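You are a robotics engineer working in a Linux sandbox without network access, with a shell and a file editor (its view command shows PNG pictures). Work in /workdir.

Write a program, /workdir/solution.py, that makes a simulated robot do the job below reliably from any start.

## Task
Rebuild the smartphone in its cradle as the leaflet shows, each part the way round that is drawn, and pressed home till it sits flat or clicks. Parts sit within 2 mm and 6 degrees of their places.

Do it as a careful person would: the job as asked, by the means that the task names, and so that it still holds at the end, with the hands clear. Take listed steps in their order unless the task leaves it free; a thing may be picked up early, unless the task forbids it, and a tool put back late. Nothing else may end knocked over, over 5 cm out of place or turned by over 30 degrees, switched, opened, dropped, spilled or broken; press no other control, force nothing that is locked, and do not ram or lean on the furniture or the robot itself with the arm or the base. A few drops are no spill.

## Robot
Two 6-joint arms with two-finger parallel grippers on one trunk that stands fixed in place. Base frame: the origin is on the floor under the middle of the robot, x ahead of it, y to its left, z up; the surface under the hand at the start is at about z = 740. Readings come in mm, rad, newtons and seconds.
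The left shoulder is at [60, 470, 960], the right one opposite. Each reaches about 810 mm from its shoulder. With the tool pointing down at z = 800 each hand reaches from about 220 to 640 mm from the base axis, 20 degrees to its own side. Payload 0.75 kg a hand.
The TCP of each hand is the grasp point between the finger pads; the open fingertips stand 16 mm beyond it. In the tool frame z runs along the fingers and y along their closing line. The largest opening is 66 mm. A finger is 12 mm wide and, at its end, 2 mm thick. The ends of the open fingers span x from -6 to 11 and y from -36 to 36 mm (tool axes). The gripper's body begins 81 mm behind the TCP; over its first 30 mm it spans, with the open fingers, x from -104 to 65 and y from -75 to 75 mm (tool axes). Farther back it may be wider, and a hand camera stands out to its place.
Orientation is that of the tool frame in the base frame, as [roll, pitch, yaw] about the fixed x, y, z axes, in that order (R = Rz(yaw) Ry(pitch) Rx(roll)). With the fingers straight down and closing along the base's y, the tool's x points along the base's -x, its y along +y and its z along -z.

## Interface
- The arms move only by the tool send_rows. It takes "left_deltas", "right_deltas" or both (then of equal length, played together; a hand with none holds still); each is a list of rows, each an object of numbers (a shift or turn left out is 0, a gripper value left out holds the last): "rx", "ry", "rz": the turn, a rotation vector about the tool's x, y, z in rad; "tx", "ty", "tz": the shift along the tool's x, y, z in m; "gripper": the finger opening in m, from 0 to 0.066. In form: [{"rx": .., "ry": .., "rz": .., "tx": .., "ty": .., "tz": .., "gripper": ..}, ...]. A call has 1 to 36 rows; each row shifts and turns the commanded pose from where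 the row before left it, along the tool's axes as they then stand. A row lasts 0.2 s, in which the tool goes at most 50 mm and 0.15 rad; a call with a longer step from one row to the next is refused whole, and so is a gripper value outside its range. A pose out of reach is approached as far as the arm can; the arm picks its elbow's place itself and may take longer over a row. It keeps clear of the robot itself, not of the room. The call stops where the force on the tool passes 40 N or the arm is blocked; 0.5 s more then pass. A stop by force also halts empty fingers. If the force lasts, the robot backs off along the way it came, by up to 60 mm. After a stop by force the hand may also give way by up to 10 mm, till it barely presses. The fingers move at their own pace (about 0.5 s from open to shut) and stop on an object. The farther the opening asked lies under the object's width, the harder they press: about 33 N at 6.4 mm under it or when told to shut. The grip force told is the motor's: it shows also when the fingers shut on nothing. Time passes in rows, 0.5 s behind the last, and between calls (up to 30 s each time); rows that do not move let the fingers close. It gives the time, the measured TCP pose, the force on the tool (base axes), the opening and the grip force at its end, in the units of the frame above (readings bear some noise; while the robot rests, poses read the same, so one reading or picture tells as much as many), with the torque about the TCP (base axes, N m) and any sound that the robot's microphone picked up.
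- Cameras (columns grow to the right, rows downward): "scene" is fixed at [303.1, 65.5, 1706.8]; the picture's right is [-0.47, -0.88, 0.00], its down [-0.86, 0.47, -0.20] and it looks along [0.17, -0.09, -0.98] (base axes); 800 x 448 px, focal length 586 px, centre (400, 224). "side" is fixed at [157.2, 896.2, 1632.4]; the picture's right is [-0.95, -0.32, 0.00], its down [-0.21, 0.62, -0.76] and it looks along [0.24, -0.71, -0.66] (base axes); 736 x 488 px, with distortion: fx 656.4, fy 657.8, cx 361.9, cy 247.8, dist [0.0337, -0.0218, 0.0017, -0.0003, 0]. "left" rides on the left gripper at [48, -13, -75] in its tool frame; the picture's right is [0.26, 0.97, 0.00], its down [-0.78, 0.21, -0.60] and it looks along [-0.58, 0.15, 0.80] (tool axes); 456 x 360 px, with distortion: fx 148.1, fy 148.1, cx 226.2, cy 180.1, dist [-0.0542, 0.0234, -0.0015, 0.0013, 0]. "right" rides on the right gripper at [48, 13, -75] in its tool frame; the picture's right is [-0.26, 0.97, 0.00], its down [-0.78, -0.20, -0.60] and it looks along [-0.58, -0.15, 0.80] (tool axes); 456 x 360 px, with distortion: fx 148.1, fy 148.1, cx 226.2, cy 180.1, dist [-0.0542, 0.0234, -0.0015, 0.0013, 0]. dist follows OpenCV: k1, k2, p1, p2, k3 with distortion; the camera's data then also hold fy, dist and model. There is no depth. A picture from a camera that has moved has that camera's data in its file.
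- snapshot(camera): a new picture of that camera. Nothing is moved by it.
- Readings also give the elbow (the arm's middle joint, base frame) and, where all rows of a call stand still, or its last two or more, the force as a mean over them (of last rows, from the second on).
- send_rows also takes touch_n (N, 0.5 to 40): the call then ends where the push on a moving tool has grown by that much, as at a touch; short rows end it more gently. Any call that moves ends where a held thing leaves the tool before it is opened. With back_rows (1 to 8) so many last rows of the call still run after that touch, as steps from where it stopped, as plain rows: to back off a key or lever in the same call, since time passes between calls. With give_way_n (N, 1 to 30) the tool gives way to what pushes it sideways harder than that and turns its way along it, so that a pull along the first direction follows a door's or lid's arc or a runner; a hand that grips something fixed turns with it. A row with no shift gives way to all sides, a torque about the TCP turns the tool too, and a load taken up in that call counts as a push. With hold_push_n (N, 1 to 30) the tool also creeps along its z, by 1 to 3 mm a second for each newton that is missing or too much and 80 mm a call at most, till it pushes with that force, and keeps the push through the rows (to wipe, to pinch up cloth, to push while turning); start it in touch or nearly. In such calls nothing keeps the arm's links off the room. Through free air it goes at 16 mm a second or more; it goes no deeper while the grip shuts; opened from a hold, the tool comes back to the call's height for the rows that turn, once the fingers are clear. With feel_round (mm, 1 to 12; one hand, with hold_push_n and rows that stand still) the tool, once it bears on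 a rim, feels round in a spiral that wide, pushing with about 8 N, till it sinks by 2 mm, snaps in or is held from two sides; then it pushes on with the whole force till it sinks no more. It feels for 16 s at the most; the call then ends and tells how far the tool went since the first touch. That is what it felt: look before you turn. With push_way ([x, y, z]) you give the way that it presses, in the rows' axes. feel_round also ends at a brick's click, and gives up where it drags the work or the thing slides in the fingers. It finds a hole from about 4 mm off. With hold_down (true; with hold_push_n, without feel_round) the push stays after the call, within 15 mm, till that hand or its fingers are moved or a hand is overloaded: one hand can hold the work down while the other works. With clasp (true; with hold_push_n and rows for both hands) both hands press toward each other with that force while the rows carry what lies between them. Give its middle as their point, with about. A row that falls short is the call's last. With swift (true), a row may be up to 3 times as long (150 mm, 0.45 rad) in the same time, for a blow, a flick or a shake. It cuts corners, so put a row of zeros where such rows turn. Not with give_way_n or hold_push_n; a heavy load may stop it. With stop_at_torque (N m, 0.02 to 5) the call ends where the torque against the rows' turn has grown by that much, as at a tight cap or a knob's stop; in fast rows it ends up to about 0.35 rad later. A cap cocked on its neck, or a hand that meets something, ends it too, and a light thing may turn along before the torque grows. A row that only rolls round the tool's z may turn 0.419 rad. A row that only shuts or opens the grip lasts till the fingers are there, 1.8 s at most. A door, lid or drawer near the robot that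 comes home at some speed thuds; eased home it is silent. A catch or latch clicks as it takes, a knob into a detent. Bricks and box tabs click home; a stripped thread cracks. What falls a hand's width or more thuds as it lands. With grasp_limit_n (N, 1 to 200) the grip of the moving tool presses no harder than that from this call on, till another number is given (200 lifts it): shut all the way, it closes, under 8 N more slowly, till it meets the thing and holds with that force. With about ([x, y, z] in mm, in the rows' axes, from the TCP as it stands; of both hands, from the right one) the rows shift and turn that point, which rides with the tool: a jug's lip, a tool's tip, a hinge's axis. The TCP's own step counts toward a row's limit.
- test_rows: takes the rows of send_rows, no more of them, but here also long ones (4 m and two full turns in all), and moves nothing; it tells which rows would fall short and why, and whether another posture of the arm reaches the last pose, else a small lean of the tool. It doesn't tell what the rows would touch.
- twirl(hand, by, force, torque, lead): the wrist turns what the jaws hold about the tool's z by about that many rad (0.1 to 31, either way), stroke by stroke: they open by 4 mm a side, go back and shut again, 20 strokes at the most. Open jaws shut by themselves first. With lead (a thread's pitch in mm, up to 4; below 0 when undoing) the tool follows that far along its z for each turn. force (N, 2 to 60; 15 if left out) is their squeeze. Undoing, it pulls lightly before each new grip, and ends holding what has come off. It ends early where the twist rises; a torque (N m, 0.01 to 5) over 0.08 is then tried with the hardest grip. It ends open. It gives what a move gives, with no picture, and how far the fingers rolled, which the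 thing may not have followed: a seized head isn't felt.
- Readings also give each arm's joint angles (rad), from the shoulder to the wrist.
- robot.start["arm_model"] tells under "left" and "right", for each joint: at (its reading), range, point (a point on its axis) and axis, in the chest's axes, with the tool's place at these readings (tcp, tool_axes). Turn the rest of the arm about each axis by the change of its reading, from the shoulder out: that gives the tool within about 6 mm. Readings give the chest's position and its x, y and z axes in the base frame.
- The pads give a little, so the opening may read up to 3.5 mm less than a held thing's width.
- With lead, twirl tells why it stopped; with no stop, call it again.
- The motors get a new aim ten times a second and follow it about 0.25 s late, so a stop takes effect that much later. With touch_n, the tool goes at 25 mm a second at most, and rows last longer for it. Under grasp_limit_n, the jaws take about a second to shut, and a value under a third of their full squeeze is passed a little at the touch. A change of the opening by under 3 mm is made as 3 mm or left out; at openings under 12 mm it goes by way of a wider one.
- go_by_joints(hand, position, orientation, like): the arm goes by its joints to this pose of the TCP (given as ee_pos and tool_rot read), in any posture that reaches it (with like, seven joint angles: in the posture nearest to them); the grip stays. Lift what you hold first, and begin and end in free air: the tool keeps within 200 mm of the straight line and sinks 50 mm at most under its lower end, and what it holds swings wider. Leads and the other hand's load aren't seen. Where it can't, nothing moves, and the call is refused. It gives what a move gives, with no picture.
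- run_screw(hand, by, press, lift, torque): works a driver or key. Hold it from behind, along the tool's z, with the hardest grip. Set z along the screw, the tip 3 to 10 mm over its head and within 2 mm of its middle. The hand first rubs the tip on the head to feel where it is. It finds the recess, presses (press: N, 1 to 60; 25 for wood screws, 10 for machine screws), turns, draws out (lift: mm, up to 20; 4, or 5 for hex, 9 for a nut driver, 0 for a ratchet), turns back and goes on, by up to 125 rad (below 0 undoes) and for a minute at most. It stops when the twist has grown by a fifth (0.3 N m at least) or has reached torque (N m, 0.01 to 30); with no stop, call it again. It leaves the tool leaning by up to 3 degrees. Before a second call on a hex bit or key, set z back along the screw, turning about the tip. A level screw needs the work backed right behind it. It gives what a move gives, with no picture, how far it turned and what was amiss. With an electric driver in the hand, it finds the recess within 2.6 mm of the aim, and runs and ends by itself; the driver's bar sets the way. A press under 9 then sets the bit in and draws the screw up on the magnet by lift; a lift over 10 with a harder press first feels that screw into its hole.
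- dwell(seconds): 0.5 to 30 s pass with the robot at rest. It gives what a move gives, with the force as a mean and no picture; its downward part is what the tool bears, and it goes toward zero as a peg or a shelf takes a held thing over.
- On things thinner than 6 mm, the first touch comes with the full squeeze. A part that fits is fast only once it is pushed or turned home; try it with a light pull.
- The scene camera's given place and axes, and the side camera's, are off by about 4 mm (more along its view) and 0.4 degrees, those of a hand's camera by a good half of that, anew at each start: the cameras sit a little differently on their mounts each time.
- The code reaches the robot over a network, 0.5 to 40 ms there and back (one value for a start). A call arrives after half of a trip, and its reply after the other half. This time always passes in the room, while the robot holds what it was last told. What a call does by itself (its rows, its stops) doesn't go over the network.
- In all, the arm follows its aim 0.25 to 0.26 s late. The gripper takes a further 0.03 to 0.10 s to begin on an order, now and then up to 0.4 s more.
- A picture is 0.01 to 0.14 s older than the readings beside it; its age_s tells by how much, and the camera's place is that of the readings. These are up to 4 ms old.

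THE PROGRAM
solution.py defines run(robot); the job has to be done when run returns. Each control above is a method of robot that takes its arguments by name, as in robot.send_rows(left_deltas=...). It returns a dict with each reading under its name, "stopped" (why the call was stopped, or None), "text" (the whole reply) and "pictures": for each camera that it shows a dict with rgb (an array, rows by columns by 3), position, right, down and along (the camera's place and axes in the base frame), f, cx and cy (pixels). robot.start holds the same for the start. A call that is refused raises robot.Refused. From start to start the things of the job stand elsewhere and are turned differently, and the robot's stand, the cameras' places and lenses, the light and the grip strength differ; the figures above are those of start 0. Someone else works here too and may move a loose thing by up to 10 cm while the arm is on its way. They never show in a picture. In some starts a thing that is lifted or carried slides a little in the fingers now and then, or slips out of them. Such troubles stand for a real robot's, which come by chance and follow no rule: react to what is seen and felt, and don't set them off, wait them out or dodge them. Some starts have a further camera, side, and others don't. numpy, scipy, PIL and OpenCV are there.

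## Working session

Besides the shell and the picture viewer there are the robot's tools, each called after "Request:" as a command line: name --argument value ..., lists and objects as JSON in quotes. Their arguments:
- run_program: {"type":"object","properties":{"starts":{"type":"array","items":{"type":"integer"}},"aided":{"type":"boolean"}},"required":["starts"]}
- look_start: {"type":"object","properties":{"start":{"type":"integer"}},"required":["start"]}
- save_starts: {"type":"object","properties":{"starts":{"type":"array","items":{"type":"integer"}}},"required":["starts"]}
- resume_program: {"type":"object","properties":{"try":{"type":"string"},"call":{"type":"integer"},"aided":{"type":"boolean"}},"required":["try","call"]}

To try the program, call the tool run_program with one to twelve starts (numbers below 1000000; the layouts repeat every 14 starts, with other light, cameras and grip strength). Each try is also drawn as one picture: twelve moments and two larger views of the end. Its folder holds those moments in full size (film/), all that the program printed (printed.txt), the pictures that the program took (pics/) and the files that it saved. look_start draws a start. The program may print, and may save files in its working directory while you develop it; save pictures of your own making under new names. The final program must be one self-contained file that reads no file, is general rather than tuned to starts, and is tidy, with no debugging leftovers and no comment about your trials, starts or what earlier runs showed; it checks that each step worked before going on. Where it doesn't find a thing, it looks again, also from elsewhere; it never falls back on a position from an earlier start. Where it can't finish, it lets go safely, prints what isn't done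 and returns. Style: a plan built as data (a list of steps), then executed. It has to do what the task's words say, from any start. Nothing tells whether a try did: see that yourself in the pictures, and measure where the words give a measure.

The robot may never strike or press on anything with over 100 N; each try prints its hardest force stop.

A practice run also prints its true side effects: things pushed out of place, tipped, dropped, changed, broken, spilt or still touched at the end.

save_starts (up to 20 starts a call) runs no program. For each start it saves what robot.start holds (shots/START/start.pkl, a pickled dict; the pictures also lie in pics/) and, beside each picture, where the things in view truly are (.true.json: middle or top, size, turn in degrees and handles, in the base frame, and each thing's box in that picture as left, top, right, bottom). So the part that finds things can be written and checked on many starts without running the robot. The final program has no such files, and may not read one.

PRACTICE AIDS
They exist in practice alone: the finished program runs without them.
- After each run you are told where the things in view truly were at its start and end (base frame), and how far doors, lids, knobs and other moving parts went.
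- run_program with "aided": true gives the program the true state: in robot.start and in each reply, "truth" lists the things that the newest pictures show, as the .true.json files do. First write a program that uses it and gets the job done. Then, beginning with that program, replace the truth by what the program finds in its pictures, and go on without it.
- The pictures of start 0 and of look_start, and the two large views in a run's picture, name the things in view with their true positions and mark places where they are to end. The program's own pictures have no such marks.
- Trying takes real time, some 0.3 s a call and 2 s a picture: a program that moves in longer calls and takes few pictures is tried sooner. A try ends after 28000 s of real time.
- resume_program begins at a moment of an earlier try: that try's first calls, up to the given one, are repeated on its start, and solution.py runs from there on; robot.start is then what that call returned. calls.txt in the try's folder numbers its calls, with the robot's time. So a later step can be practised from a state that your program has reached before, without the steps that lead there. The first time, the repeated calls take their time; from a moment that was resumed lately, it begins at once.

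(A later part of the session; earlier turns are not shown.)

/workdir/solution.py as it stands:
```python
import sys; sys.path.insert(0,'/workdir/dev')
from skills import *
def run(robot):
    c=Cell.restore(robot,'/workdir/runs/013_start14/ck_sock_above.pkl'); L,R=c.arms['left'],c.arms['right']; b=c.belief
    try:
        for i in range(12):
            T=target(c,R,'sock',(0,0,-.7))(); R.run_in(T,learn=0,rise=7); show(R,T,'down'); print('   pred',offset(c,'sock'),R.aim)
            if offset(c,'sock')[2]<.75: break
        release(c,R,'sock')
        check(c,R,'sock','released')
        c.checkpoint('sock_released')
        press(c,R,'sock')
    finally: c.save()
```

Request:
resume_program --try "runs/013_start14" --call 51

```text
start 14: the program ran to its end; ended at 136 s after 32 calls; force stops 0; side effects: none; picture: runs/014_start14/film.png
truly, at the start (base frame, mm): screen frame middle [553.0, 212.0, 756.0], turned -92.0 degrees; earpiece middle [559.0, -226.0, 755.0], turned -86.0 degrees; loudspeaker middle [496.0, -106.0, 756.0], turned -86.0 degrees; vibration unit middle [504.0, -230.0, 756.0], turned -86.0 degrees; main board middle [416.0, 217.0, 755.0], turned -92.0 degrees; flat battery pack middle [420.0, 307.0, 756.0], turned -92.0 degrees; main camera middle [551.0, -102.0, 756.0], turned -86.0 degrees; wide camera middle [555.0, -164.0, 756.0], turned -86.0 degrees; charging socket block middle [500.0, -168.0, 756.0], turned -86.0 degrees; chip shield middle [443.0, -137.0, 754.0], turned -86.0 degrees; card reader middle [447.0, -207.0, 754.0], turned -86.0 degrees; board cover middle [385.0, -131.0, 754.0], turned -86.0 degrees; speaker cover middle [391.0, -220.0, 754.0], turned -86.0 degrees; back cover middle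 [399.0, 62.0, 744.0], turned 5.0 degrees; module mat middle [470.0, -170.0, 746.0], turned -86.0 degrees; wide plug middle [355.0, -458.0, 744.0], turned -90.0 degrees
truly, at the end (base frame, mm): screen frame middle [540.0, 45.0, 761.0], turned -90.0 degrees; earpiece middle [559.0, -226.0, 755.0], turned -86.0 degrees; loudspeaker middle [496.0, -106.0, 756.0], turned -86.0 degrees; vibration unit middle [504.0, -230.0, 756.0], turned -86.0 degrees; main board middle [416.0, 217.0, 755.0], turned -92.0 degrees; flat battery pack middle [420.0, 307.0, 756.0], turned -92.0 degrees; main camera middle [551.0, -102.0, 756.0], turned -86.0 degrees; wide camera middle [555.0, -164.0, 756.0], turned -86.0 degrees; charging socket block middle [488.0, 40.0, 766.0], turned -89.0 degrees; chip shield middle [443.0, -137.0, 754.0], turned -86.0 degrees; card reader middle [447.0, -207.0, 754.0], turned -86.0 degrees; board cover middle [385.0, -131.0, 754.0], turned -86.0 degrees; speaker cover middle [391.0, -220.0, 754.0], turned -86.0 degrees; back cover middle [399.0, 62.0, 744.0], turned 5.0 degrees; wide parts mat middle [503.0, 259.0, 746.0], turned -92.0 degrees; module mat middle [470.0, -170.0, 746.0], turned -86.0 degrees
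 0.29  0.27  0.81 46.4  45.36 16.76] blur 0.57
   OFFSET released [ -0.39  -0.23   2.01   1.99 -15.15  -1.36]
CHECKPOINT sock_released 102.5
  see r cradle     like 0.77 shift [ 0.4   0.83 -0.22] [15.74  1.98 -2.45] chi 2.9 sd [0.06 0.04 0.09 1.4  1.32 0.76] blur 0.57
  see r frame      like 0.87 shift [-0.08 -0.05  0.09] [0.16 2.39 0.23] chi 1.3 sd [0.06 0.04 0.09 1.63 1.29 0.75] blur 0.55
  see r sock       like 0.95 shift [-0.02 -0.09 -0.13] [-3.72  8.12  0.2 ] chi 0.3 sd [ 0.25  0.35  0.73 46.43 45.95 15.09] blur 0.55
   OFFSET prepress [-0.41 -0.3   1.81 -1.62 -7.37 -1.27]
   run t=123.3 miss [ 1.56 -3.28  0.89] [  44.51   53.18 -113.64] F [-6.1 -7.8  2.8] w 0.0 sag [ -0. -11.   1. -13.  -2.   1.]
   run t=124.8 miss [-1.52  1.34 -0.2 ] [ 40.96  39.17 -60.15] F [-5.  -9.9  2.5] w 0.0 sag [  0. -11.   5.  -2.  -8.  41.]
   run t=126.3 miss [-0.98  0.83  0.12] [ 35.11  32.57 -54.9 ] F [-5.4 -8.6  1.2] w 0.0 sag [  1. -13.   8.   4. -14.  80.]
   run t=127.8 miss [-0.97 -0.09 -1.27] [ 24.49  33.22 -50.38] F [-5.5 -7.6  4. ] w 0.0 sag [  2. -12.   9.   4. -13. 119.]
   touch t=129.3 miss [-1.09 -0.19 -1.45] [ 26.89  33.27 -53.45] F [-3.8 -7.   4.3] w 0.0 sag [  2. -12.   9.   4. -13. 119.]
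   push 8 t=130.5 miss [-0.96  0.56 -0.28] [ 34.07  22.56 -47.59] F [-3.5 -5.2 11. ] w 0.0 sag [  2. -12.   9.   4. -13. 119.]
      lag [ 3. 21. 26.  6. -3. 15.] [0.03, -0.3, 0.21] q [0.86 0.92 1.18 0.04 0.39 3.02]
   push 14 t=131.6 miss [-0.82  0.56  0.15] [ 34.71  20.11 -48.85] F [ 2.2  1.8 14.4] w 0.0 sag [  2. -12.   9.   4. -13. 119.]
      lag [ 4. 36. 36.  4. 20. 15.] [0.17, -0.4, 0.24] q [0.86 0.92 1.18 0.04 0.39 3.02]
   push 20 t=132.7 miss [-0.62  0.7   0.27] [ 36.8   19.55 -48.24] F [ 8.8  9.  17.9] w 0.0 sag [  2. -12.   9.   4. -13. 119.]
      lag [ 4. 51. 47.  5. 41. 15.] [0.14, -0.41, 0.3] q [0.86 0.92 1.18 0.04 0.39 3.02]
   push 26 t=133.8 miss [0.35 2.07 0.61] [ 46.29  13.87 -49.29] F [ 7.   4.6 22.7] w 0.0 sag [  2. -12.   9.   4. -13. 119.]
      lag [ 4. 67. 59.  8. 47. 14.] [0.42, -0.75, 0.32] q [0.86 0.92 1.17 0.04 0.41 3.03]
  see r cradle     like 0.83 shift [0.54 0.81 0.29] [-2.96 -4.07 -2.85] chi 2.1 sd [0.07 0.04 0.1  1.5  1.32 0.81] blur 0.55
  see r frame      like 0.85 shift [ 0.    0.06 -0.07] [ 1.27  0.85 -0.91] chi 1.2 sd [0.07 0.04 0.11 1.97 1.52 0.93] blur 0.55
  see r sock       like 0.00 shift [0. 0. 0.] [0. 0. 0.] chi 0.0 sd [ 0.41  0.47  0.8  48.8  48.33 18.12] blur 0.55
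   OFFSET pressed [-0.41 -0.31  1.8  -2.07 -7.39 -1.28]
```

```bash
cd /workdir; cat runs/014*/printed.txt | cut -c1-170 | grep -v "see . cradle"
```

```text
   down t=82.2 miss [-0.05 -0.47 -1.65] [-4.75  4.79  0.58] F [-9.7 -8.1  2.9] w 16.8 sag [ -1. -21.  22.   9. -17. -11.]
   pred [ 0.07  0.47  0.93  4.77 -4.75 -0.65] [0.72 1.14 0.71 0.57 0.97 2.01]
   down t=83.7 miss [-0.33 -0.28 -1.74] [-6.55  2.19  1.1 ] F [-11.2  -9.8   2.7] w 16.8 sag [ -1. -21.  22.   9. -17. -11.]
   pred [ 0.33  0.28  1.01  6.56 -2.14 -1.14] [0.72 1.14 0.71 0.57 0.97 2.01]
   down t=85.2 miss [-0.27 -0.84 -1.72] [-3.65  2.46  1.29] F [-11.3  -8.8   3. ] w 16.8 sag [ -1. -21.  22.   9. -17. -11.]
   pred [ 0.27  0.83  1.02  3.66 -2.42 -1.32] [0.72 1.14 0.71 0.57 0.97 2.01]
   down t=86.7 miss [ 0.07 -0.48 -2.54] [-6.66  2.25  1.11] F [-7.6 -6.7  2.1] w 16.8 sag [ -1. -21.  22.   9. -17. -11.]
   pred [-0.07  0.47  1.82  6.67 -2.2  -1.14] [0.72 1.14 0.71 0.57 0.97 2.01]
   down t=88.2 miss [-0.33 -0.85 -1.83] [-4.76  3.2  -0.33] F [-12.  -10.3   3.1] w 16.8 sag [ -1. -21.  22.   9. -17. -11.]
   pred [ 0.34  0.85  1.12  4.78 -3.18  0.29] [0.72 1.14 0.71 0.57 0.97 2.01]
   down t=89.8 miss [-0.25 -0.37 -1.84] [-4.91  3.3   1.57] F [-10.5  -8.6   3.2] w 16.8 sag [ -1. -21.  22.   9. -17. -11.]
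   pred [ 0.25  0.36  1.12  4.92 -3.26 -1.62] [0.72 1.14 0.71 0.57 0.97 2.01]
   down t=91.3 miss [-0.12 -0.05 -2.22] [-3.85  3.3  -2.33] F [-9.3 -7.   2.8] w 16.8 sag [ -1. -21.  22.   9. -17. -11.]
   pred [ 0.14  0.03  1.5   3.87 -3.31  2.28] [0.72 1.14 0.71 0.57 0.97 2.01]
   down t=92.8 miss [-0.69 -0.35 -2.01] [-5.66 -0.87 -0.83] F [-3.2 -2.2  1.5] w 16.8 sag [ -1. -21.  22.   9. -17. -11.]
   pred [0.69 0.35 1.29 5.65 0.88 0.84] [0.72 1.14 0.71 0.57 0.97 2.01]
   down t=94.3 miss [-0.3  -0.39 -1.94] [-6.98  2.41 -0.02] F [-9.3 -6.1  3.1] w 16.8 sag [ -1. -21.  22.   9. -17. -11.]
   pred [ 0.31  0.39  1.22  6.99 -2.38 -0.02] [0.72 1.14 0.71 0.57 0.97 2.01]
   down t=95.8 miss [ 0.27 -0.05 -1.82] [-4.04 -1.35  6.32] F [-12.1  -9.3   3.6] w 16.8 sag [ -1. -21.  22.   9. -17. -11.]
   pred [-0.3   0.04  1.11  4.03  1.46 -6.3 ] [0.72 1.14 0.71 0.57 0.97 2.01]
   down t=97.4 miss [ 0.18  0.44 -3.03] [-5.27  4.25  0.01] F [-8.2 -7.   1.9] w 16.8 sag [ -1. -21.  22.   9. -17. -11.]
   pred [-0.17 -0.46  2.31  5.29 -4.23 -0.07] [0.72 1.14 0.71 0.57 0.97 2.01]
   down t=98.9 miss [-0.75  0.42 -2.58] [-0.16  1.37 -0.62] F [-8.2 -7.2  2.3] w 16.8 sag [ -1. -21.  22.   9. -17. -11.]
   pred [ 0.76 -0.45  1.87  0.17 -1.38  0.6 ] [0.72 1.14 0.71 0.57 0.97 2.01]
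  see r frame      like 0.78 shift [ 0.04 -0.07 -0.11] [-1.73  1.12  0.45] chi 1.3 sd [0.05 0.04 0.1  2.12 1.62 0.78] blur 0.57
  see r sock       like 0.79 shift [-1.1   0.1   0.25] [  1.31 -15.37  -2.01] chi 2.1 sd [ 0.29  0.27  0.81 46.4  45.36 16.76] blur 0.57
   OFFSET released [ -0.39  -0.23   2.01   1.99 -15.15  -1.36]
CHECKPOINT sock_released 102.5
  see r frame      like 0.87 shift [-0.08 -0.05  0.09] [0.16 2.39 0.23] chi 1.3 sd [0.06 0.04 0.09 1.63 1.29 0.75] blur 0.55
  see r sock       like 0.95 shift [-0.02 -0.09 -0.13] [-3.72  8.12  0.2 ] chi 0.3 sd [ 0.25  0.35  0.73 46.43 45.95 15.09] blur 0.55
   OFFSET prepress [-0.41 -0.3   1.81 -1.62 -7.37 -1.27]
   run t=123.3 miss [ 1.56 -3.28  0.89] [  44.51   53.18 -113.64] F [-6.1 -7.8  2.8] w 0.0 sag [ -0. -11.   1. -13.  -2.   1.]
   run t=124.8 miss [-1.52  1.34 -0.2 ] [ 40.96  39.17 -60.15] F [-5.  -9.9  2.5] w 0.0 sag [  0. -11.   5.  -2.  -8.  41.]
   run t=126.3 miss [-0.98  0.83  0.12] [ 35.11  32.57 -54.9 ] F [-5.4 -8.6  1.2] w 0.0 sag [  1. -13.   8.   4. -14.  80.]
   run t=127.8 miss [-0.97 -0.09 -1.27] [ 24.49  33.22 -50.38] F [-5.5 -7.6  4. ] w 0.0 sag [  2. -12.   9.   4. -13. 119.]
   touch t=129.3 miss [-1.09 -0.19 -1.45] [ 26.89  33.27 -53.45] F [-3.8 -7.   4.3] w 0.0 sag [  2. -12.   9.   4. -13. 119.]
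   push 8 t=130.5 miss [-0.96  0.56 -0.28] [ 34.07  22.56 -47.59] F [-3.5 -5.2 11. ] w 0.0 sag [  2. -12.   9.   4. -13. 119.]
      lag [ 3. 21. 26.  6. -3. 15.] [0.03, -0.3, 0.21] q [0.86 0.92 1.18 0.04 0.39 3.02]
   push 14 t=131.6 miss [-0.82  0.56  0.15] [ 34.71  20.11 -48.85] F [ 2.2  1.8 14.4] w 0.0 sag [  2. -12.   9.   4. -13. 119.]
      lag [ 4. 36. 36.  4. 20. 15.] [0.17, -0.4, 0.24] q [0.86 0.92 1.18 0.04 0.39 3.02]
   push 20 t=132.7 miss [-0.62  0.7   0.27] [ 36.8   19.55 -48.24] F [ 8.8  9.  17.9] w 0.0 sag [  2. -12.   9.   4. -13. 119.]
      lag [ 4. 51. 47.  5. 41. 15.] [0.14, -0.41, 0.3] q [0.86 0.92 1.18 0.04 0.39 3.02]
   push 26 t=133.8 miss [0.35 2.07 0.61] [ 46.29  13.87 -49.29] F [ 7.   4.6 22.7] w 0.0 sag [  2. -12.   9.   4. -13. 119.]
      lag [ 4. 67. 59.  8. 47. 14.] [0.42, -0.75, 0.32] q [0.86 0.92 1.17 0.04 0.41 3.03]
  see r frame      like 0.85 shift [ 0.    0.06 -0.07] [ 1.27  0.85 -0.91] chi 1.2 sd [0.07 0.04 0.11 1.97 1.52 0.93] blur 0.55
  see r sock       like 0.00 shift [0. 0. 0.] [0. 0. 0.] chi 0.0 sd [ 0.41  0.47  0.8  48.8  48.33 18.12] blur 0.55
   OFFSET pressed [-0.41 -0.31  1.8  -2.07 -7.39 -1.28]
```

```bash
cd /workdir; ls; wc -l dev/*.py solution.py; cat dev/core.py
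```

```text
dev
pics
runs
shots
solution.py
start0
tmp
   18 dev/arm0.py
   62 dev/base.py
   17 dev/cam.py
  172 dev/cell.py
  217 dev/core.py
   22 dev/dbg.py
   38 dev/geo.py
   49 dev/kin.py
  111 dev/model.py
   24 dev/plot.py
  131 dev/skills.py
  298 dev/vis.py
   13 solution.py
 1172 total
from vis import *
import model as M
np.set_printoptions(precision=2, suppress=True, linewidth=200)

# ---------------------------------------------------------------- kinematics
SIDE = {'left': 1, 'right': -1}
OTHER = {'left': 'right', 'right': 'left'}
SHOULDER = {hand: np.array([60., 470. * side, 960.]) for hand, side in SIDE.items()}
LINKS = [(0, 0, 0), (0, 0, 0), (59.55, 0, 300), (300, 0, 0), (0, 0, 0), (0, 0, 0)]
AXES = np.eye(3)[[2, 1, 1, 0, 1, 0]]
WRIST_TO_TOOL = frame([[0, 0, 1], [0, 1, 0], [-1, 0, 0]], (199.7, 0, 0))
JOINT_LIMITS = np.array([(-3.05, -1.8, .25, -3.05, -1.8, -3.04), (3.05, 1.215, 3.1, 3.05, 2.19, 3.04)])
FRICTION = np.array([7, 16, 11, 4, 4, 5]) * 1e-3

def forward(q):
    """The tool's pose at these joint angles, and its Jacobian in the tool's own axes."""
    T, points, axes = np.eye(4), [], []
    for angle, axis, link in zip(q - (0, 0, np.pi / 2, 0, 0, 0), AXES, LINKS):
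        T = T @ frame(turn(axis * angle), link)
        points.append(T[:3, 3])
        axes.append(T[:3, :3] @ axis)
    T = T @ WRIST_TO_TOOL
    return T, np.hstack([np.cross(axes, T[:3, 3] - points) @ T[:3, :3], axes @ T[:3, :3]]).T

def backward(T):
    """Joint angles (elbow up, wrist bent down) for a tool pose; out of reach, the elbow comes out straighter than it can be."""
    W = T @ inv(WRIST_TO_TOOL)
    x, y, z = W[:3, 3]
    upper, fore, crook = np.hypot(*LINKS[2][::2]), LINKS[3][0], np.arctan2(*LINKS[2][::2])
    bend = np.arccos(np.clip((x * x + y * y + z * z - upper ** 2 - fore ** 2) / (2 * upper * fore), -1, 1))
    waist = np.arctan2(y, x)
    shoulder = np.arctan2(np.hypot(x, y), z) - np.arctan2(fore * np.sin(bend), upper + fore * np.cos(bend)) - crook
    R = (turn([0, 0, waist]) @ turn([0, shoulder + bend + crook - np.pi / 2, 0])).T @ W[:3, :3]
    return np.array([waist, shoulder, bend + crook, np.arctan2(R[1, 0], -R[2, 0]), np.arccos(R[0, 0]), np.arctan2(R[0, 1], R[0, 2])])

def adjoint(T):
    R = T[:3, :3]
    return np.block([[R, np.cross(T[:3, 3], R.T).T], [np.zeros((3, 3)), R]])

def spread(shift, height, tilt, yaw):
    return np.array([shift, shift, height, tilt, tilt, yaw], float)

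# ---------------------------------------------------------------- belief
class Belief:
    """A Kalman filter over the arms' joint offsets and the poses of things, each relative to its parent."""
    def __init__(self):
        self.local, self.parent, self.slot, self.readings = {}, {}, {}, {}
        self.cov = np.zeros((0, 0))

    def put(self, name, parent, value, sigma):
        if name not in self.slot:
            self.slot[name] = slice(len(self.cov), len(self.cov) + 6)
            self.cov = np.pad(self.cov, (0, 6))
        self.local[name], self.parent[name] = value, parent
        self.cov[self.slot[name]] = self.cov[:, self.slot[name]] = 0
        self.loosen(name, sigma)

    def loosen(self, name, sigma):
        self.cov[self.slot[name], self.slot[name]] += np.diag(np.square(sigma))

    def fade(self, name, keep, sigma):
        self.local[name] = twist(keep * untwist(self.local[name]))
        self.cov[self.slot[name]] *= keep
        self.cov[:, self.slot[name]] *= keep
        self.loosen(name, sigma * np.sqrt(1 - keep ** 2))

    def locate(self, name, seen_from=None):
        """A pose, and how it changes with the state, in its own axes."""
        J = np.zeros((6, len(self.cov)))
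        if name is None:
            T = np.eye(4)
        elif name in self.readings:
            read, q = self.readings[name]
            local, own = forward(q + self.local[name])
            local = read @ local
        else:
            local, own = self.local[name], np.eye(6)
        if name is not None:
            T, J = self.locate(self.parent[name])
            T, J = T @ local, adjoint(inv(local)) @ J
            J[:, self.slot[name]] += own
        if seen_from is not None:
            origin, K = self.locate(seen_from)
            T = inv(origin) @ T
            J = J - adjoint(inv(T)) @ K
        return T, J

    def pose(self, name, seen_from=None):
        return self.locate(name, seen_from)[0]

    def doubt(self, name, seen_from=None):
        J = self.locate(name, seen_from)[1]
        return J @ self.cov @ J.T

    def hand_over(self, name, parent, sigma):
        T, J = self.locate(name, parent)
        self.cov[self.slot[name]] = J @ self.cov
        self.cov[:, self.slot[name]] = self.cov @ J.T
        self.local[name], self.parent[name] = T, parent
        self.loosen(name, sigma)

    def learn(self, J, prior, shift, information):
        """Takes in that the quantity J, expected within the covariance prior, is best estimated as shift."""
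        gain = self.cov @ J.T @ np.linalg.inv(prior)
        step = gain @ shift
        self.cov -= gain @ (prior - np.linalg.inv(np.linalg.inv(prior) + information)) @ gain.T
        self.cov = (self.cov + self.cov.T) / 2
        for name, slot in self.slot.items():
            if name in self.readings:
                self.local[name] = self.local[name] + step[slot]
            else:
                self.local[name] = self.local[name] @ twist(step[slot])

    def fix(self, name, seen_from, pose, sigma):
        """Takes in that a thing lies at this pose, within sigma."""
        T, J = self.locate(name, seen_from)
        prior, information = J @ self.cov @ J.T + 1e-9 * np.eye(6), np.diag(1 / np.square(sigma))
        self.learn(J, prior, np.linalg.solve(np.linalg.inv(prior) + information, information @ untwist(inv(T) @ pose)), information)

    def family(self, name):
        return [name] + [n for child, parent in self.parent.items() if parent == name for n in self.family(child)]

# ---------------------------------------------------------------- arm
TIP = np.array([3.5, 0, 16.6])
WOBBLE = spread(.5, .5, .005, .005)

def row_between(A, B):
    d = untwist(inv(A) @ B)
    return dict(zip(('tx', 'ty', 'tz', 'rx', 'ry', 'rz'), map(float, np.r_[d[:3] / 1000, d[3:]])))

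class Arm:
    def __init__(self, robot, belief, hand):
        self.robot, self.belief, self.hand = robot, belief, hand
        self.base, self.joints, self.tool, self.camera = (f'{hand} {what}' for what in ('base', 'joints', 'tool', 'camera'))
        self.sag, self.q, self.blur = np.zeros(6), None, .7
        belief.put(self.base, None, frame(None, SHOULDER[hand]), spread(5, .5, .0005, .001))
        belief.put(self.joints, self.base, np.zeros(6), [.012, .008, .008, .05, .05, .05])
        belief.put(self.tool, self.joints, np.eye(4), WOBBLE)
        self.take(robot.start)
        self.aim = self.q
        belief.put(self.camera, self.tool, inv(self.read) @ Picture(robot.start['pictures'][hand]).pose, spread(2.2, 2.2, .006, .006))

    def take(self, reply):
        """Takes the readings of a reply."""
        told = {key.partition('_')[2]: np.array(value, float) for key, value in reply.items() if key.startswith(self.hand + '_')}
        read = frame(Rotation.from_euler('xyz', told['tool_rot']).as_matrix(), told['ee_pos'])
        q = told['joint angles'][[0, 1, 3, 4, 5, 6]] * (1 if self.hand == 'right' else np.array([-1, 1, 1, -1, 1, -1]))
        if self.q is not None:
            moved = untwist(inv(self.read) @ read)
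            self.belief.fade(self.tool, np.exp(-np.linalg.norm(moved * (1, 1, 1, 200, 200, 200)) / 200), WOBBLE)
        self.read, self.q, self.reply = read, q, {k: v for k, v in reply.items() if k not in ('pictures', 'truth', 'arm_model')}
        self.opening, self.force = float(told['grip_width']), told['wrist_force']
        self.belief.readings[self.joints] = frame(None, -SHOULDER[self.hand]) @ read @ inv(forward(q)[0]), q

    def pose(self):
        return self.belief.pose(self.tool)

    def angles_for(self, T):
        """The joint readings at which the tool truly has this pose."""
        return backward(inv(self.belief.local[self.base]) @ T @ inv(self.belief.local[self.tool])) - self.belief.local[self.joints]

    def send(self, aims, opening=None, rest=1, pace=1., **options):
        """Leads the joints' aim through these angles."""
        rows, last = [], self.aim
        for aim in np.clip(aims, *JOINT_LIMITS):
            count = 1
            while True:
                poses = [forward(last + (aim - last) * i / count)[0] for i in range(count + 1)]
                steps = np.array([untwist(inv(A) @ B) for A, B in zip(poses, poses[1:])])
                excess = max(np.linalg.norm(steps[:, :3], axis=1).max() / 48, np.linalg.norm(steps[:, 3:], axis=1).max() / .145) / pace
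                if excess <= 1:
                    break
                count = int(np.ceil(count * excess))
            rows += [row_between(A, B) for A, B in zip(poses, poses[1:])]
            last = aim
        if opening is not None:
            rows[0]['gripper'] = float(np.clip(opening / 1000, 0, .066))
        rows += [{}] * rest
        self.aim = last
        for first in range(0, len(rows), 36):
            self.take(self.robot.send_rows(**{self.hand + '_deltas': rows[first:first + 36]}, **options))
            news = [l for l in self.reply['text'].split('\n') if not l.startswith(('left_', 'right_', 'time_s', 'chest')) and 'joints allow' not in l]
            if news and news != ['']: print('    NEWS', self.reply['time_s'], news)
            if self.reply['stopped'] or 'out of reach' in self.reply['text']:
                self.aim = self.q
                return False
        return True

    def through(self, angles):
        """The aims that lead the joints through these angles against their weight and friction."""
        return [q + self.sag + FRICTION * np.clip((q - before) / .004, -1, 1) for before, q in zip([self.q] + angles, angles)]

    def travel(self, poses, **options):
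        return self.send(self.through([self.angles_for(T) for T in poses]), **options)

    def grip(self, opening, **options):
        return self.send([self.aim], opening, **options)

    def error(self, T):
        return untwist(inv(self.pose()) @ T)

    def miss(self, T):
        """How far the fingertips are from where they are at T, in the base frame."""
        return carry(T, TIP) - carry(self.pose(), TIP)

    def run_in(self, T, rise=8., via=(), learn=.7, **options):
        """Comes down onto a pose with every joint turning its set way, so that friction holds each one back alike each time."""
        goal = self.angles_for(T)
        tool, J = forward(goal)
        J = tool[:3, :3] @ (adjoint(frame(None, -TIP)) @ J)[:3]
        wrist = np.array([.016 * np.sign(goal[3]), .016, .012])
        above = goal - np.r_[np.linalg.solve(J[:, :3], (0, 0, -rise) - J[:, 3:] @ wrist), wrist]
        aims = self.through([self.angles_for(V) for V in via] + [above, above + .3 * (goal - above), above + .65 * (goal - above), goal])
        done = self.send(aims, **options)
        if done and learn:
            self.sag = self.sag + learn * np.linalg.solve(forward(self.q + self.belief.local[self.joints])[1], self.error(T))
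        return done
```

```bash
cd /workdir; cat dev/cell.py; cat dev/skills.py; cat solution.py
```

```text
from core import *
from model import G, PG, CG, FG, ON_MAT, MODULES, SIZE
import pickle, time, dbg
FGT = {**FG, **{k: FG[k] + .7 for k in ('xf', 'xb', 'xf2', 'xb2', 'xo')}}
TABLE_Z = 740.
def mat_faces(length, keys):
    F = prism(rect(length, 190, r=7.5), -6, 0, 'mat')
    for k in keys:
        L, W = (136, 60) if k == 'frame' else SIZE[k][:2]
        F += prism(rect(.6 * L, .6 * W, *ON_MAT[k]), 0, 7, 'stand')
    return F
MATS = {'module mat': MODULES, 'wide mat': ['board', 'bat', 'frame']}
SHAPES = {k: Shape(M.part_faces(k)) for k in list(SIZE) + ['back']}
SHAPES.update({'frame': M.frame_shape(G), 'cradle': M.cradle_shape(CG), 'module mat': Shape(mat_faces(230, MODULES)), 'wide mat': Shape(mat_faces(260, MATS['wide mat']))})
GROUND = [(M.TABLE, np.eye(4)), (M.BEYOND, np.eye(4))]

def tool_over(T, heading_, lean, tip=(0, 0, 0)):
    """The tool pose whose fingertips are at a point of T, with the tool's x toward heading_, leaning about the closing line."""
    R = turn([0, 0, heading_]) @ turn([0, -lean, 0]) @ np.diag([1., -1, -1])
    point = TIP - (5 * np.clip(lean / .4, -1, 1), 0, 0)
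    low = min(R[2] @ (TIP + (x, 0, 0) - point) for x in (-5, 5))
    return T @ frame(R, np.array(tip, float) - R @ point - (0, 0, low))

def raised(T, by):
    return flat(z=by) @ T

def band_pass(image, pixels):
    return smooth(image, .8) - smooth(image, pixels)

def top_view(bodies, half, pitch):
    n = 2 * int(half / pitch) + 1
    above = inv(frame(np.diag([1., -1, -1]), (0, 0, 3000)))
    fine = pitch / 2 / 3000
    face, _, drawn = raster([(s, above @ T) for s, T in bodies], -(n - .5) * fine, -(n - .5) * fine, fine, 2 * n, 2 * n)
    known = np.array([p != '?' for p, _ in drawn], np.float32)[face]
    colours = np.array([paint_colour(p) if p != '?' else (0, 0, 0) for p, _ in drawn], np.float32)[face]
    return [cv2.resize(a, (n, n), interpolation=cv2.INTER_AREA)[::-1] for a in (colours, known)]

class Cell:
    def __init__(self, robot):
        self.robot, self.belief = robot, Belief()
        self.arms = {hand: Arm(robot, self.belief, hand) for hand in SIDE}
        self.log, self.panels = [], []
        self.verbose = True

    def bodies(self, names, arm):
        view = inv(self.belief.pose(arm.camera))
        return [(M.finger_shape(FGT, arm.opening) if n == arm.tool else SHAPES[n], view @ self.belief.pose(n)) for n in names]

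    def scenery(self, arm, but=()):
        view = inv(self.belief.pose(arm.camera))
        names = [n for n in self.belief.local if (n in SHAPES or n == arm.tool) and n not in but]
        return self.bodies(names, arm) + [(s, view @ T) for s, T in GROUND]

    def picture(self, arm, given=None, tag=''):
        raw = given or self.robot.snapshot(camera=arm.hand)['pictures'][arm.hand]
        pic = Picture(raw)
        pic.blur = arm.blur
        self.log.append(dict(tag=tag, cam=arm.hand, pic=raw, read=arm.reply,
                             poses={n: self.belief.pose(n, arm.camera) for n in self.belief.local}, world=self.belief.pose(arm.camera)))
        return pic

    def match(self, arm, pic, name, start=None, alone=False):
        T, J = self.belief.locate(name, arm.camera)
        prior = J @ self.belief.cov @ J.T + np.diag(np.square(spread(.06, .1, .001, .001)))
        names = [name] if alone or name == arm.tool else self.belief.family(name)
        size = np.abs(SHAPES[name].v).max() if name in SHAPES else 40
        pixels = pic.f[0] / np.linalg.norm(T[:3, 3]) * np.sqrt(np.diag(prior) @ np.square([1, 1, .3, .3 * size, .3 * size, size]))
        steps = (3, 1.7, 1, 1) if pixels > 2.5 else (1.7, 1, 1) if pixels > 1 else (1, 1)
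        shift, information, template = align(pic, self.bodies(names, arm), self.scenery(arm, names), T, prior, steps, start=start)
        return template.likeness(), (J, prior, untwist(shift), information), template

    def accept(self, arm, name, found, least):
        likeness, result, template = found
        J, prior, shift, information = result
        if self.verbose:
            print(f'  see {arm.hand[0]} {name:10s} like {likeness:.2f} shift', shift[:3], shift[3:] * 1e3, 'chi %.1f' % np.sqrt(shift @ np.linalg.solve(prior, shift)),
                  'sd', np.sqrt(np.diag(np.linalg.inv(np.linalg.inv(prior) + information))) * (1, 1, 1, 1e3, 1e3, 1e3), 'blur %.2f' % arm.blur)
            self.panels.append(dbg.label(dbg.panels(template, 1 if max(template.size) > 200 else 2, which=(0, 1)), f'{len(self.log) - 1} {name} {likeness:.2f}'))
        if likeness < least:
            return False
        self.belief.learn(*result)
        if likeness > .7:
            arm.blur = float(np.sqrt(np.clip(arm.blur ** 2 + template.softer, .3, 2.5)))
        return True

    def see(self, arm, pic, name, least=.55, **options):
        return self.accept(arm, name, self.match(arm, pic, name, **options), least)

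    def candidates(self, arm, pic, name, radius, yaws, ground, count=3):
        """Level poses near the believed one at which the thing's top view is like the picture."""
        guess, names = self.belief.pose(name), self.belief.family(name)
        bodies = [(SHAPES[n], self.belief.pose(n, name)) for n in names]
        points = np.vstack([carry(T, s.v) for s, T in bodies])
        half, top = np.hypot(*points[:, :2].T).max(), points[:, 2].max()
        camera = self.belief.pose(arm.camera)
        pitch = max(half / 45, .8 * (camera[2, 3] - guess[2, 3]) / pic.f[0])
        margin = 3 * pitch
        bodies.append((Shape(decal(rect(*(np.ptp(points[:, :2], axis=0) + 2 * margin)), points[:, 2].min() - .1, ground)), np.eye(4)))
        n = int((radius + half + 1.5 * margin) / pitch)
        x, y = np.meshgrid(*[np.arange(-n, n + 1) * pitch] * 2)
        X = carry(inv(camera), np.c_[x.ravel(), y.ravel(), np.full(x.size, .6 * top)] + guess[:3, 3])
        X[:, 2] = np.maximum(X[:, 2], 1)
        image, inside = pic.sample(X, 1)
        blocked = raster(self.bodies([arm.tool], arm), -2, -2, .02, 200, 200)[0] > 0
        cell = np.clip(np.round((X[:, :2] / X[:, 2:] + 2) / .02), 0, 199).astype(int)
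        inside = (inside & ~grow(blocked, 2)[cell[:, 1], cell[:, 0]]).reshape(x.shape).astype(np.float32)

        def structure(colours, known):
            known = known[..., None]
            near, far = (smooth(colours * known, s) / (smooth(known, s)[..., None] + 1e-3) for s in (.9, 4))
            return (near - far) * known * np.float32([1, 2, 2])

        image = structure(image.reshape(*x.shape, 3), inside)
        found = []
        for yaw in heading(guess) + np.asarray(yaws):
            colours, known = top_view([(s, flat(yaw=yaw) @ T) for s, T in bodies], half + 1.5 * margin, pitch)
            pattern = structure(colours, (known > .99).astype(np.float32))
            power = cv2.matchTemplate((image * image).sum(2), known, cv2.TM_CCORR)
            score = cv2.matchTemplate(image, pattern, cv2.TM_CCORR) / np.sqrt((pattern * pattern).sum() * (np.maximum(power, 0) + .05 * (pattern * pattern).sum()))
            for _ in range(2):
                _, best, _, at = cv2.minMaxLoc(score)
                found.append((best, *(guess[:2, 3] + (np.array(at) - len(score) // 2) * pitch), yaw))
                cv2.circle(score, at, 6, -1, -1)
        kept = []
        for score, x, y, yaw in sorted(found, reverse=True):
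            if all(np.hypot(x - a, y - b) > 5 * pitch or np.cos(yaw - c) < .9 for a, b, c in kept):
                kept.append((x, y, yaw))
                if self.verbose and len(kept) <= count: print('   cand', name, np.round([score, x, y, np.degrees(yaw)], 2))
        return [flat(x, y, guess[2, 3], yaw) for x, y, yaw in kept[:count]]

    def search(self, arm, pic, name, radius, yaws, ground='table', least=.55, count=2):
        """Looks for a thing around its believed place, and takes the best match."""
        results = []
        poses = self.candidates(arm, pic, name, radius, yaws, ground, count)
        before = self.belief.local[name]
        for pose in poses:
            self.belief.local[name] = self.belief.pose(None, self.belief.parent[name]) @ pose
            results.append((self.match(arm, pic, name), self.belief.local[name]))
            if results[-1][0][0] > .75:
                break
        found, self.belief.local[name] = max(results, key=lambda r: r[0][0])
        if self.accept(arm, name, found, least):
            return True
        self.belief.local[name] = before
        return False

    def lay_mat(self, mat, x, y):
        self.belief.put(mat, None, flat(x, y, TABLE_Z + 6), spread(30, .2, .001, .2))
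        for k in MATS[mat]:
            self.belief.put(k, mat, flat(*ON_MAT[k], 7), spread(.5, .15, .004, .01))

    def save(self):
        pickle.dump(self.log, open('log.pkl', 'wb'))
        for i in range(0, len(self.panels), 24):
            cv2.imwrite(f'fits{i // 24}.png', dbg.sheet(self.panels[i:i + 24]))

    def checkpoint(self, tag):
        arms = {h: {k: v for k, v in vars(a).items() if k not in ('robot', 'belief')} for h, a in self.arms.items()}
        t = self.robot.dwell(seconds=.5)['time_s']
        pickle.dump((self.belief, arms, getattr(self, 'extra', None)), open(f'ck_{tag}.pkl', 'wb'))
        print('CHECKPOINT', tag, t)

    @classmethod
    def restore(cls, robot, path):
        c = cls.__new__(cls)
        c.robot, c.log, c.panels, c.verbose, c.arms = robot, [], [], True, {}
        c.belief, arms, c.extra = pickle.load(open(path, 'rb'))
        for h, d in arms.items():
            a = c.arms[h] = Arm.__new__(Arm)
            vars(a).update(d, robot=robot, belief=c.belief)
        return c
from cell import *
rad = np.radians

def survey(c):
    b, left, right = c.belief, c.arms['left'], c.arms['right']
    for arm in (left, right):
        pic = c.picture(arm, c.robot.start['pictures'][arm.hand], 'start')
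        pic.rgb[..., 1:] = 0
        c.see(arm, pic, arm.tool)
    b.put('cradle', None, flat(540, 20, TABLE_Z + 6), spread(30, .1, .0005, .1))
    right.travel([tool_over(flat(380, -330, 930), 0, rad(20))])
    left.travel([tool_over(flat(500, 90, 870), 0, rad(35))], rest=2)
    pic = c.picture(left, tag='survey')
    c.search(left, pic, 'cradle', 130, rad([-10, -5, 0, 5, 10]))
    c.see(left, pic, 'cradle')
    left.travel([tool_over(flat(490, 230, 870), 0, rad(35))], rest=2)
    pic = c.picture(left, tag='survey')
    c.lay_mat('wide mat', 495, 220)
    c.search(left, pic, 'wide mat', 130, rad(np.arange(-28, 29, 4)))
    b.put('back', None, flat(500, 230, TABLE_Z + 4), spread(10, 3, .05, .2))
    c.search(left, pic, 'back', 240, rad(np.arange(0, 360, 8)), 'mat', count=3)
    right.travel([tool_over(flat(490, -170, 870), 0, rad(35))], rest=2)
    pic = c.picture(right, tag='survey')
    c.lay_mat('module mat', 495, -190)
    c.search(right, pic, 'module mat', 130, rad(np.arange(-28, 29, 4)))
    c.see(right, pic, 'module mat')

def report(c):
    for n in c.belief.local:
        if n in SHAPES and c.belief.parent[n] != 'module mat':
            T = c.belief.pose(n); print(n, T[:3, 3], np.degrees(rotvec(T[:3, :3])), np.sqrt(np.diag(c.belief.doubt(n))) * (1, 1, 1, 1e3, 1e3, 1e3))
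    for a in c.arms.values(): print(a.hand, c.belief.local[a.joints] * 1e3)

def dims(name):
    return {'frame': (136, 60, 4.4), 'back': (136, 60, 9)}.get(name) or (*SIZE[name][:2], PG[name + '_h'])

def seat_of(name):
    """The thing that takes the part, and the part's pose on it."""
    if name == 'frame': return 'cradle', flat(0, 0, CG['nh'])
    if name == 'back': return 'frame', flat(0, 0, 4.4)
    if name in ('shield', 'reader'): return 'board', flat(0, PG['board_sy' if name == 'shield' else 'board_ry'], PG['board_h'])
    if name == 'scov': return 'frame', flat(-51.2, 0, 4.4 + 5)
    if name == 'bcov': return 'frame', flat(32, 0, 4.4 + 6)
    return 'frame', flat(G[name + '_x'], G[name + '_y'], G['fz'])

def show(arm, T, tag):
    e = arm.error(T); R = arm.pose()[:3, :3]
    print(f'   {tag} t={arm.reply["time_s"]} miss', arm.miss(T), R @ e[3:] * 1e3, 'F', arm.force, 'w', arm.opening, 'sag', (arm.sag * 1e3).round())

def settle(arm, target, tol, ztol=1., tries=6, **options):
    for i in range(tries):
        T = target()
        arm.run_in(T, learn=1. if i == 0 else .6, **options)
        options.pop('via', None)
        show(arm, T, 'run')
        m = arm.miss(T)
        if np.hypot(*m[:2]) < tol and abs(m[2]) < ztol:
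            return True
    return False

def pick(c, arm, name, heading_, lean, tip=(0, 0, 1.2)):
    b = c.belief
    L, W, H = dims(name)
    width = W if abs(np.cos(heading_)) > .7 else L
    grip = tool_over(np.eye(4), heading_, lean, tip)
    at = lambda dz: (lambda: raised(b.pose(name) @ grip, dz))
    here = arm.pose()
    arm.run_in(at(30)(), via=[raised(here, max(0, 830 - here[2, 3])), at(70)()], opening=min(66, width + 24), learn=1.)
    pic = c.picture(arm, tag='pick ' + name)
    if b.parent[name]: c.see(arm, pic, b.parent[name])
    c.see(arm, pic, name)
    settle(arm, at(H + 4), 1.5, 1.5)
    pic = c.picture(arm, tag='pick2 ' + name)
    c.see(arm, pic, name)
    settle(arm, at(0), .9, .6, rise=H + 3)
    arm.grip(0, rest=3)
    show(arm, at(0)(), 'shut'); print('   grasp force', arm.reply[arm.hand + '_grasp_force'])
    b.hand_over(name, arm.tool, spread(.7, .5, .03, .02))
    T = arm.pose()
    arm.travel([raised(T, 10), raised(T, 40)], pace=.5)
    c.see(arm, c.picture(arm, tag='held ' + name), name)
    print('   held', untwist(b.local[name] @ grip) , untwist(grip @ b.local[name]) * (1, 1, 1, 1e3, 1e3, 1e3), arm.opening)

def offset(c, name):
    host, seat = seat_of(name)
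    return untwist(inv(seat) @ c.belief.pose(name, host)) * (1, 1, 1, 1e3, 1e3, 1e3)

def target(c, arm, name, shift=(0, 0, 0), tilt=(0, 0, 0)):
    host, seat = seat_of(name)
    return lambda: c.belief.pose(host) @ seat @ frame(turn(tilt), shift) @ inv(c.belief.local[name])

def check(c, arm, name, tag=''):
    host, seat = seat_of(name)
    pic = c.picture(arm, tag=f'{tag} {name}')
    c.belief.loosen(name, spread(.3, .3, .015, .01))
    c.see(arm, pic, 'cradle')
    if host != 'cradle': c.see(arm, pic, host)
    c.see(arm, pic, name)
    print('   OFFSET', tag, offset(c, name))

def bring(c, arm, name):
    here = arm.pose()
    arm.run_in(target(c, arm, name, (0, 0, 16))(), via=[raised(here, max(0, 820 - here[2, 3])), target(c, arm, name, (0, 0, 45))()], learn=1.)
    check(c, arm, name, 'above')

def release(c, arm, name, by=5):
    host, seat = seat_of(name)
    c.belief.hand_over(name, host, spread(.4, .5, .03, .02))
    arm.grip(arm.opening + by, rest=1)
    T = arm.pose()
    arm.travel([raised(T, 8), raised(T, 22)], pace=.5)

def press(c, arm, name, point=(0, 0), forces=(8, 14, 20, 26), lean=38):
    b = c.belief
    def at(dz):
        top = carry(b.pose(name), (*point, dims(name)[2] + dz))
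        d = top - b.pose(arm.base)[:3, 3]
        return lambda: tool_over(flat(*top), np.arctan2(d[1], d[0]), rad(lean))
    arm.run_in(at(8)(), via=[at(25)()], opening=0, learn=1.)
    check(c, arm, name, 'prepress')
    settle(arm, at(3), 1.2, 1.5, rise=6)
    T = at(-1)(); arm.run_in(T, rise=6, learn=0); show(arm, T, 'touch')
    aim0, q0 = arm.aim, arm.q
    J = forward(arm.q)[1]; R = arm.pose()[:3, :3]
    Jt = R @ (adjoint(frame(None, -TIP)) @ J)[:3] / 1000
    K = np.array([100, 265, 227, 30, 37, 10.])
    for F in forces:
        arm.send([aim0 + Jt.T @ (0, 0, -F) / K], rest=2); show(arm, T, f'push {F}'); print('      lag', ((arm.aim - arm.q) * 1e3).round(), arm.reply[arm.hand + '_wrist_torque'], 'q', arm.q)
    arm.send([aim0], rest=0)
    arm.travel([raised(T, 10), raised(T, 22)], pace=.5)
    check(c, arm, name, 'pressed')
import sys; sys.path.insert(0,'/workdir/dev')
from skills import *
def run(robot):
    c=Cell.restore(robot,'/workdir/runs/013_start14/ck_sock_above.pkl'); L,R=c.arms['left'],c.arms['right']; b=c.belief
    try:
        for i in range(12):
            T=target(c,R,'sock',(0,0,-.7))(); R.run_in(T,learn=0,rise=7); show(R,T,'down'); print('   pred',offset(c,'sock'),R.aim)
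            if offset(c,'sock')[2]<.75: break
        release(c,R,'sock')
        check(c,R,'sock','released')
        c.checkpoint('sock_released')
        press(c,R,'sock')
    finally: c.save()
```

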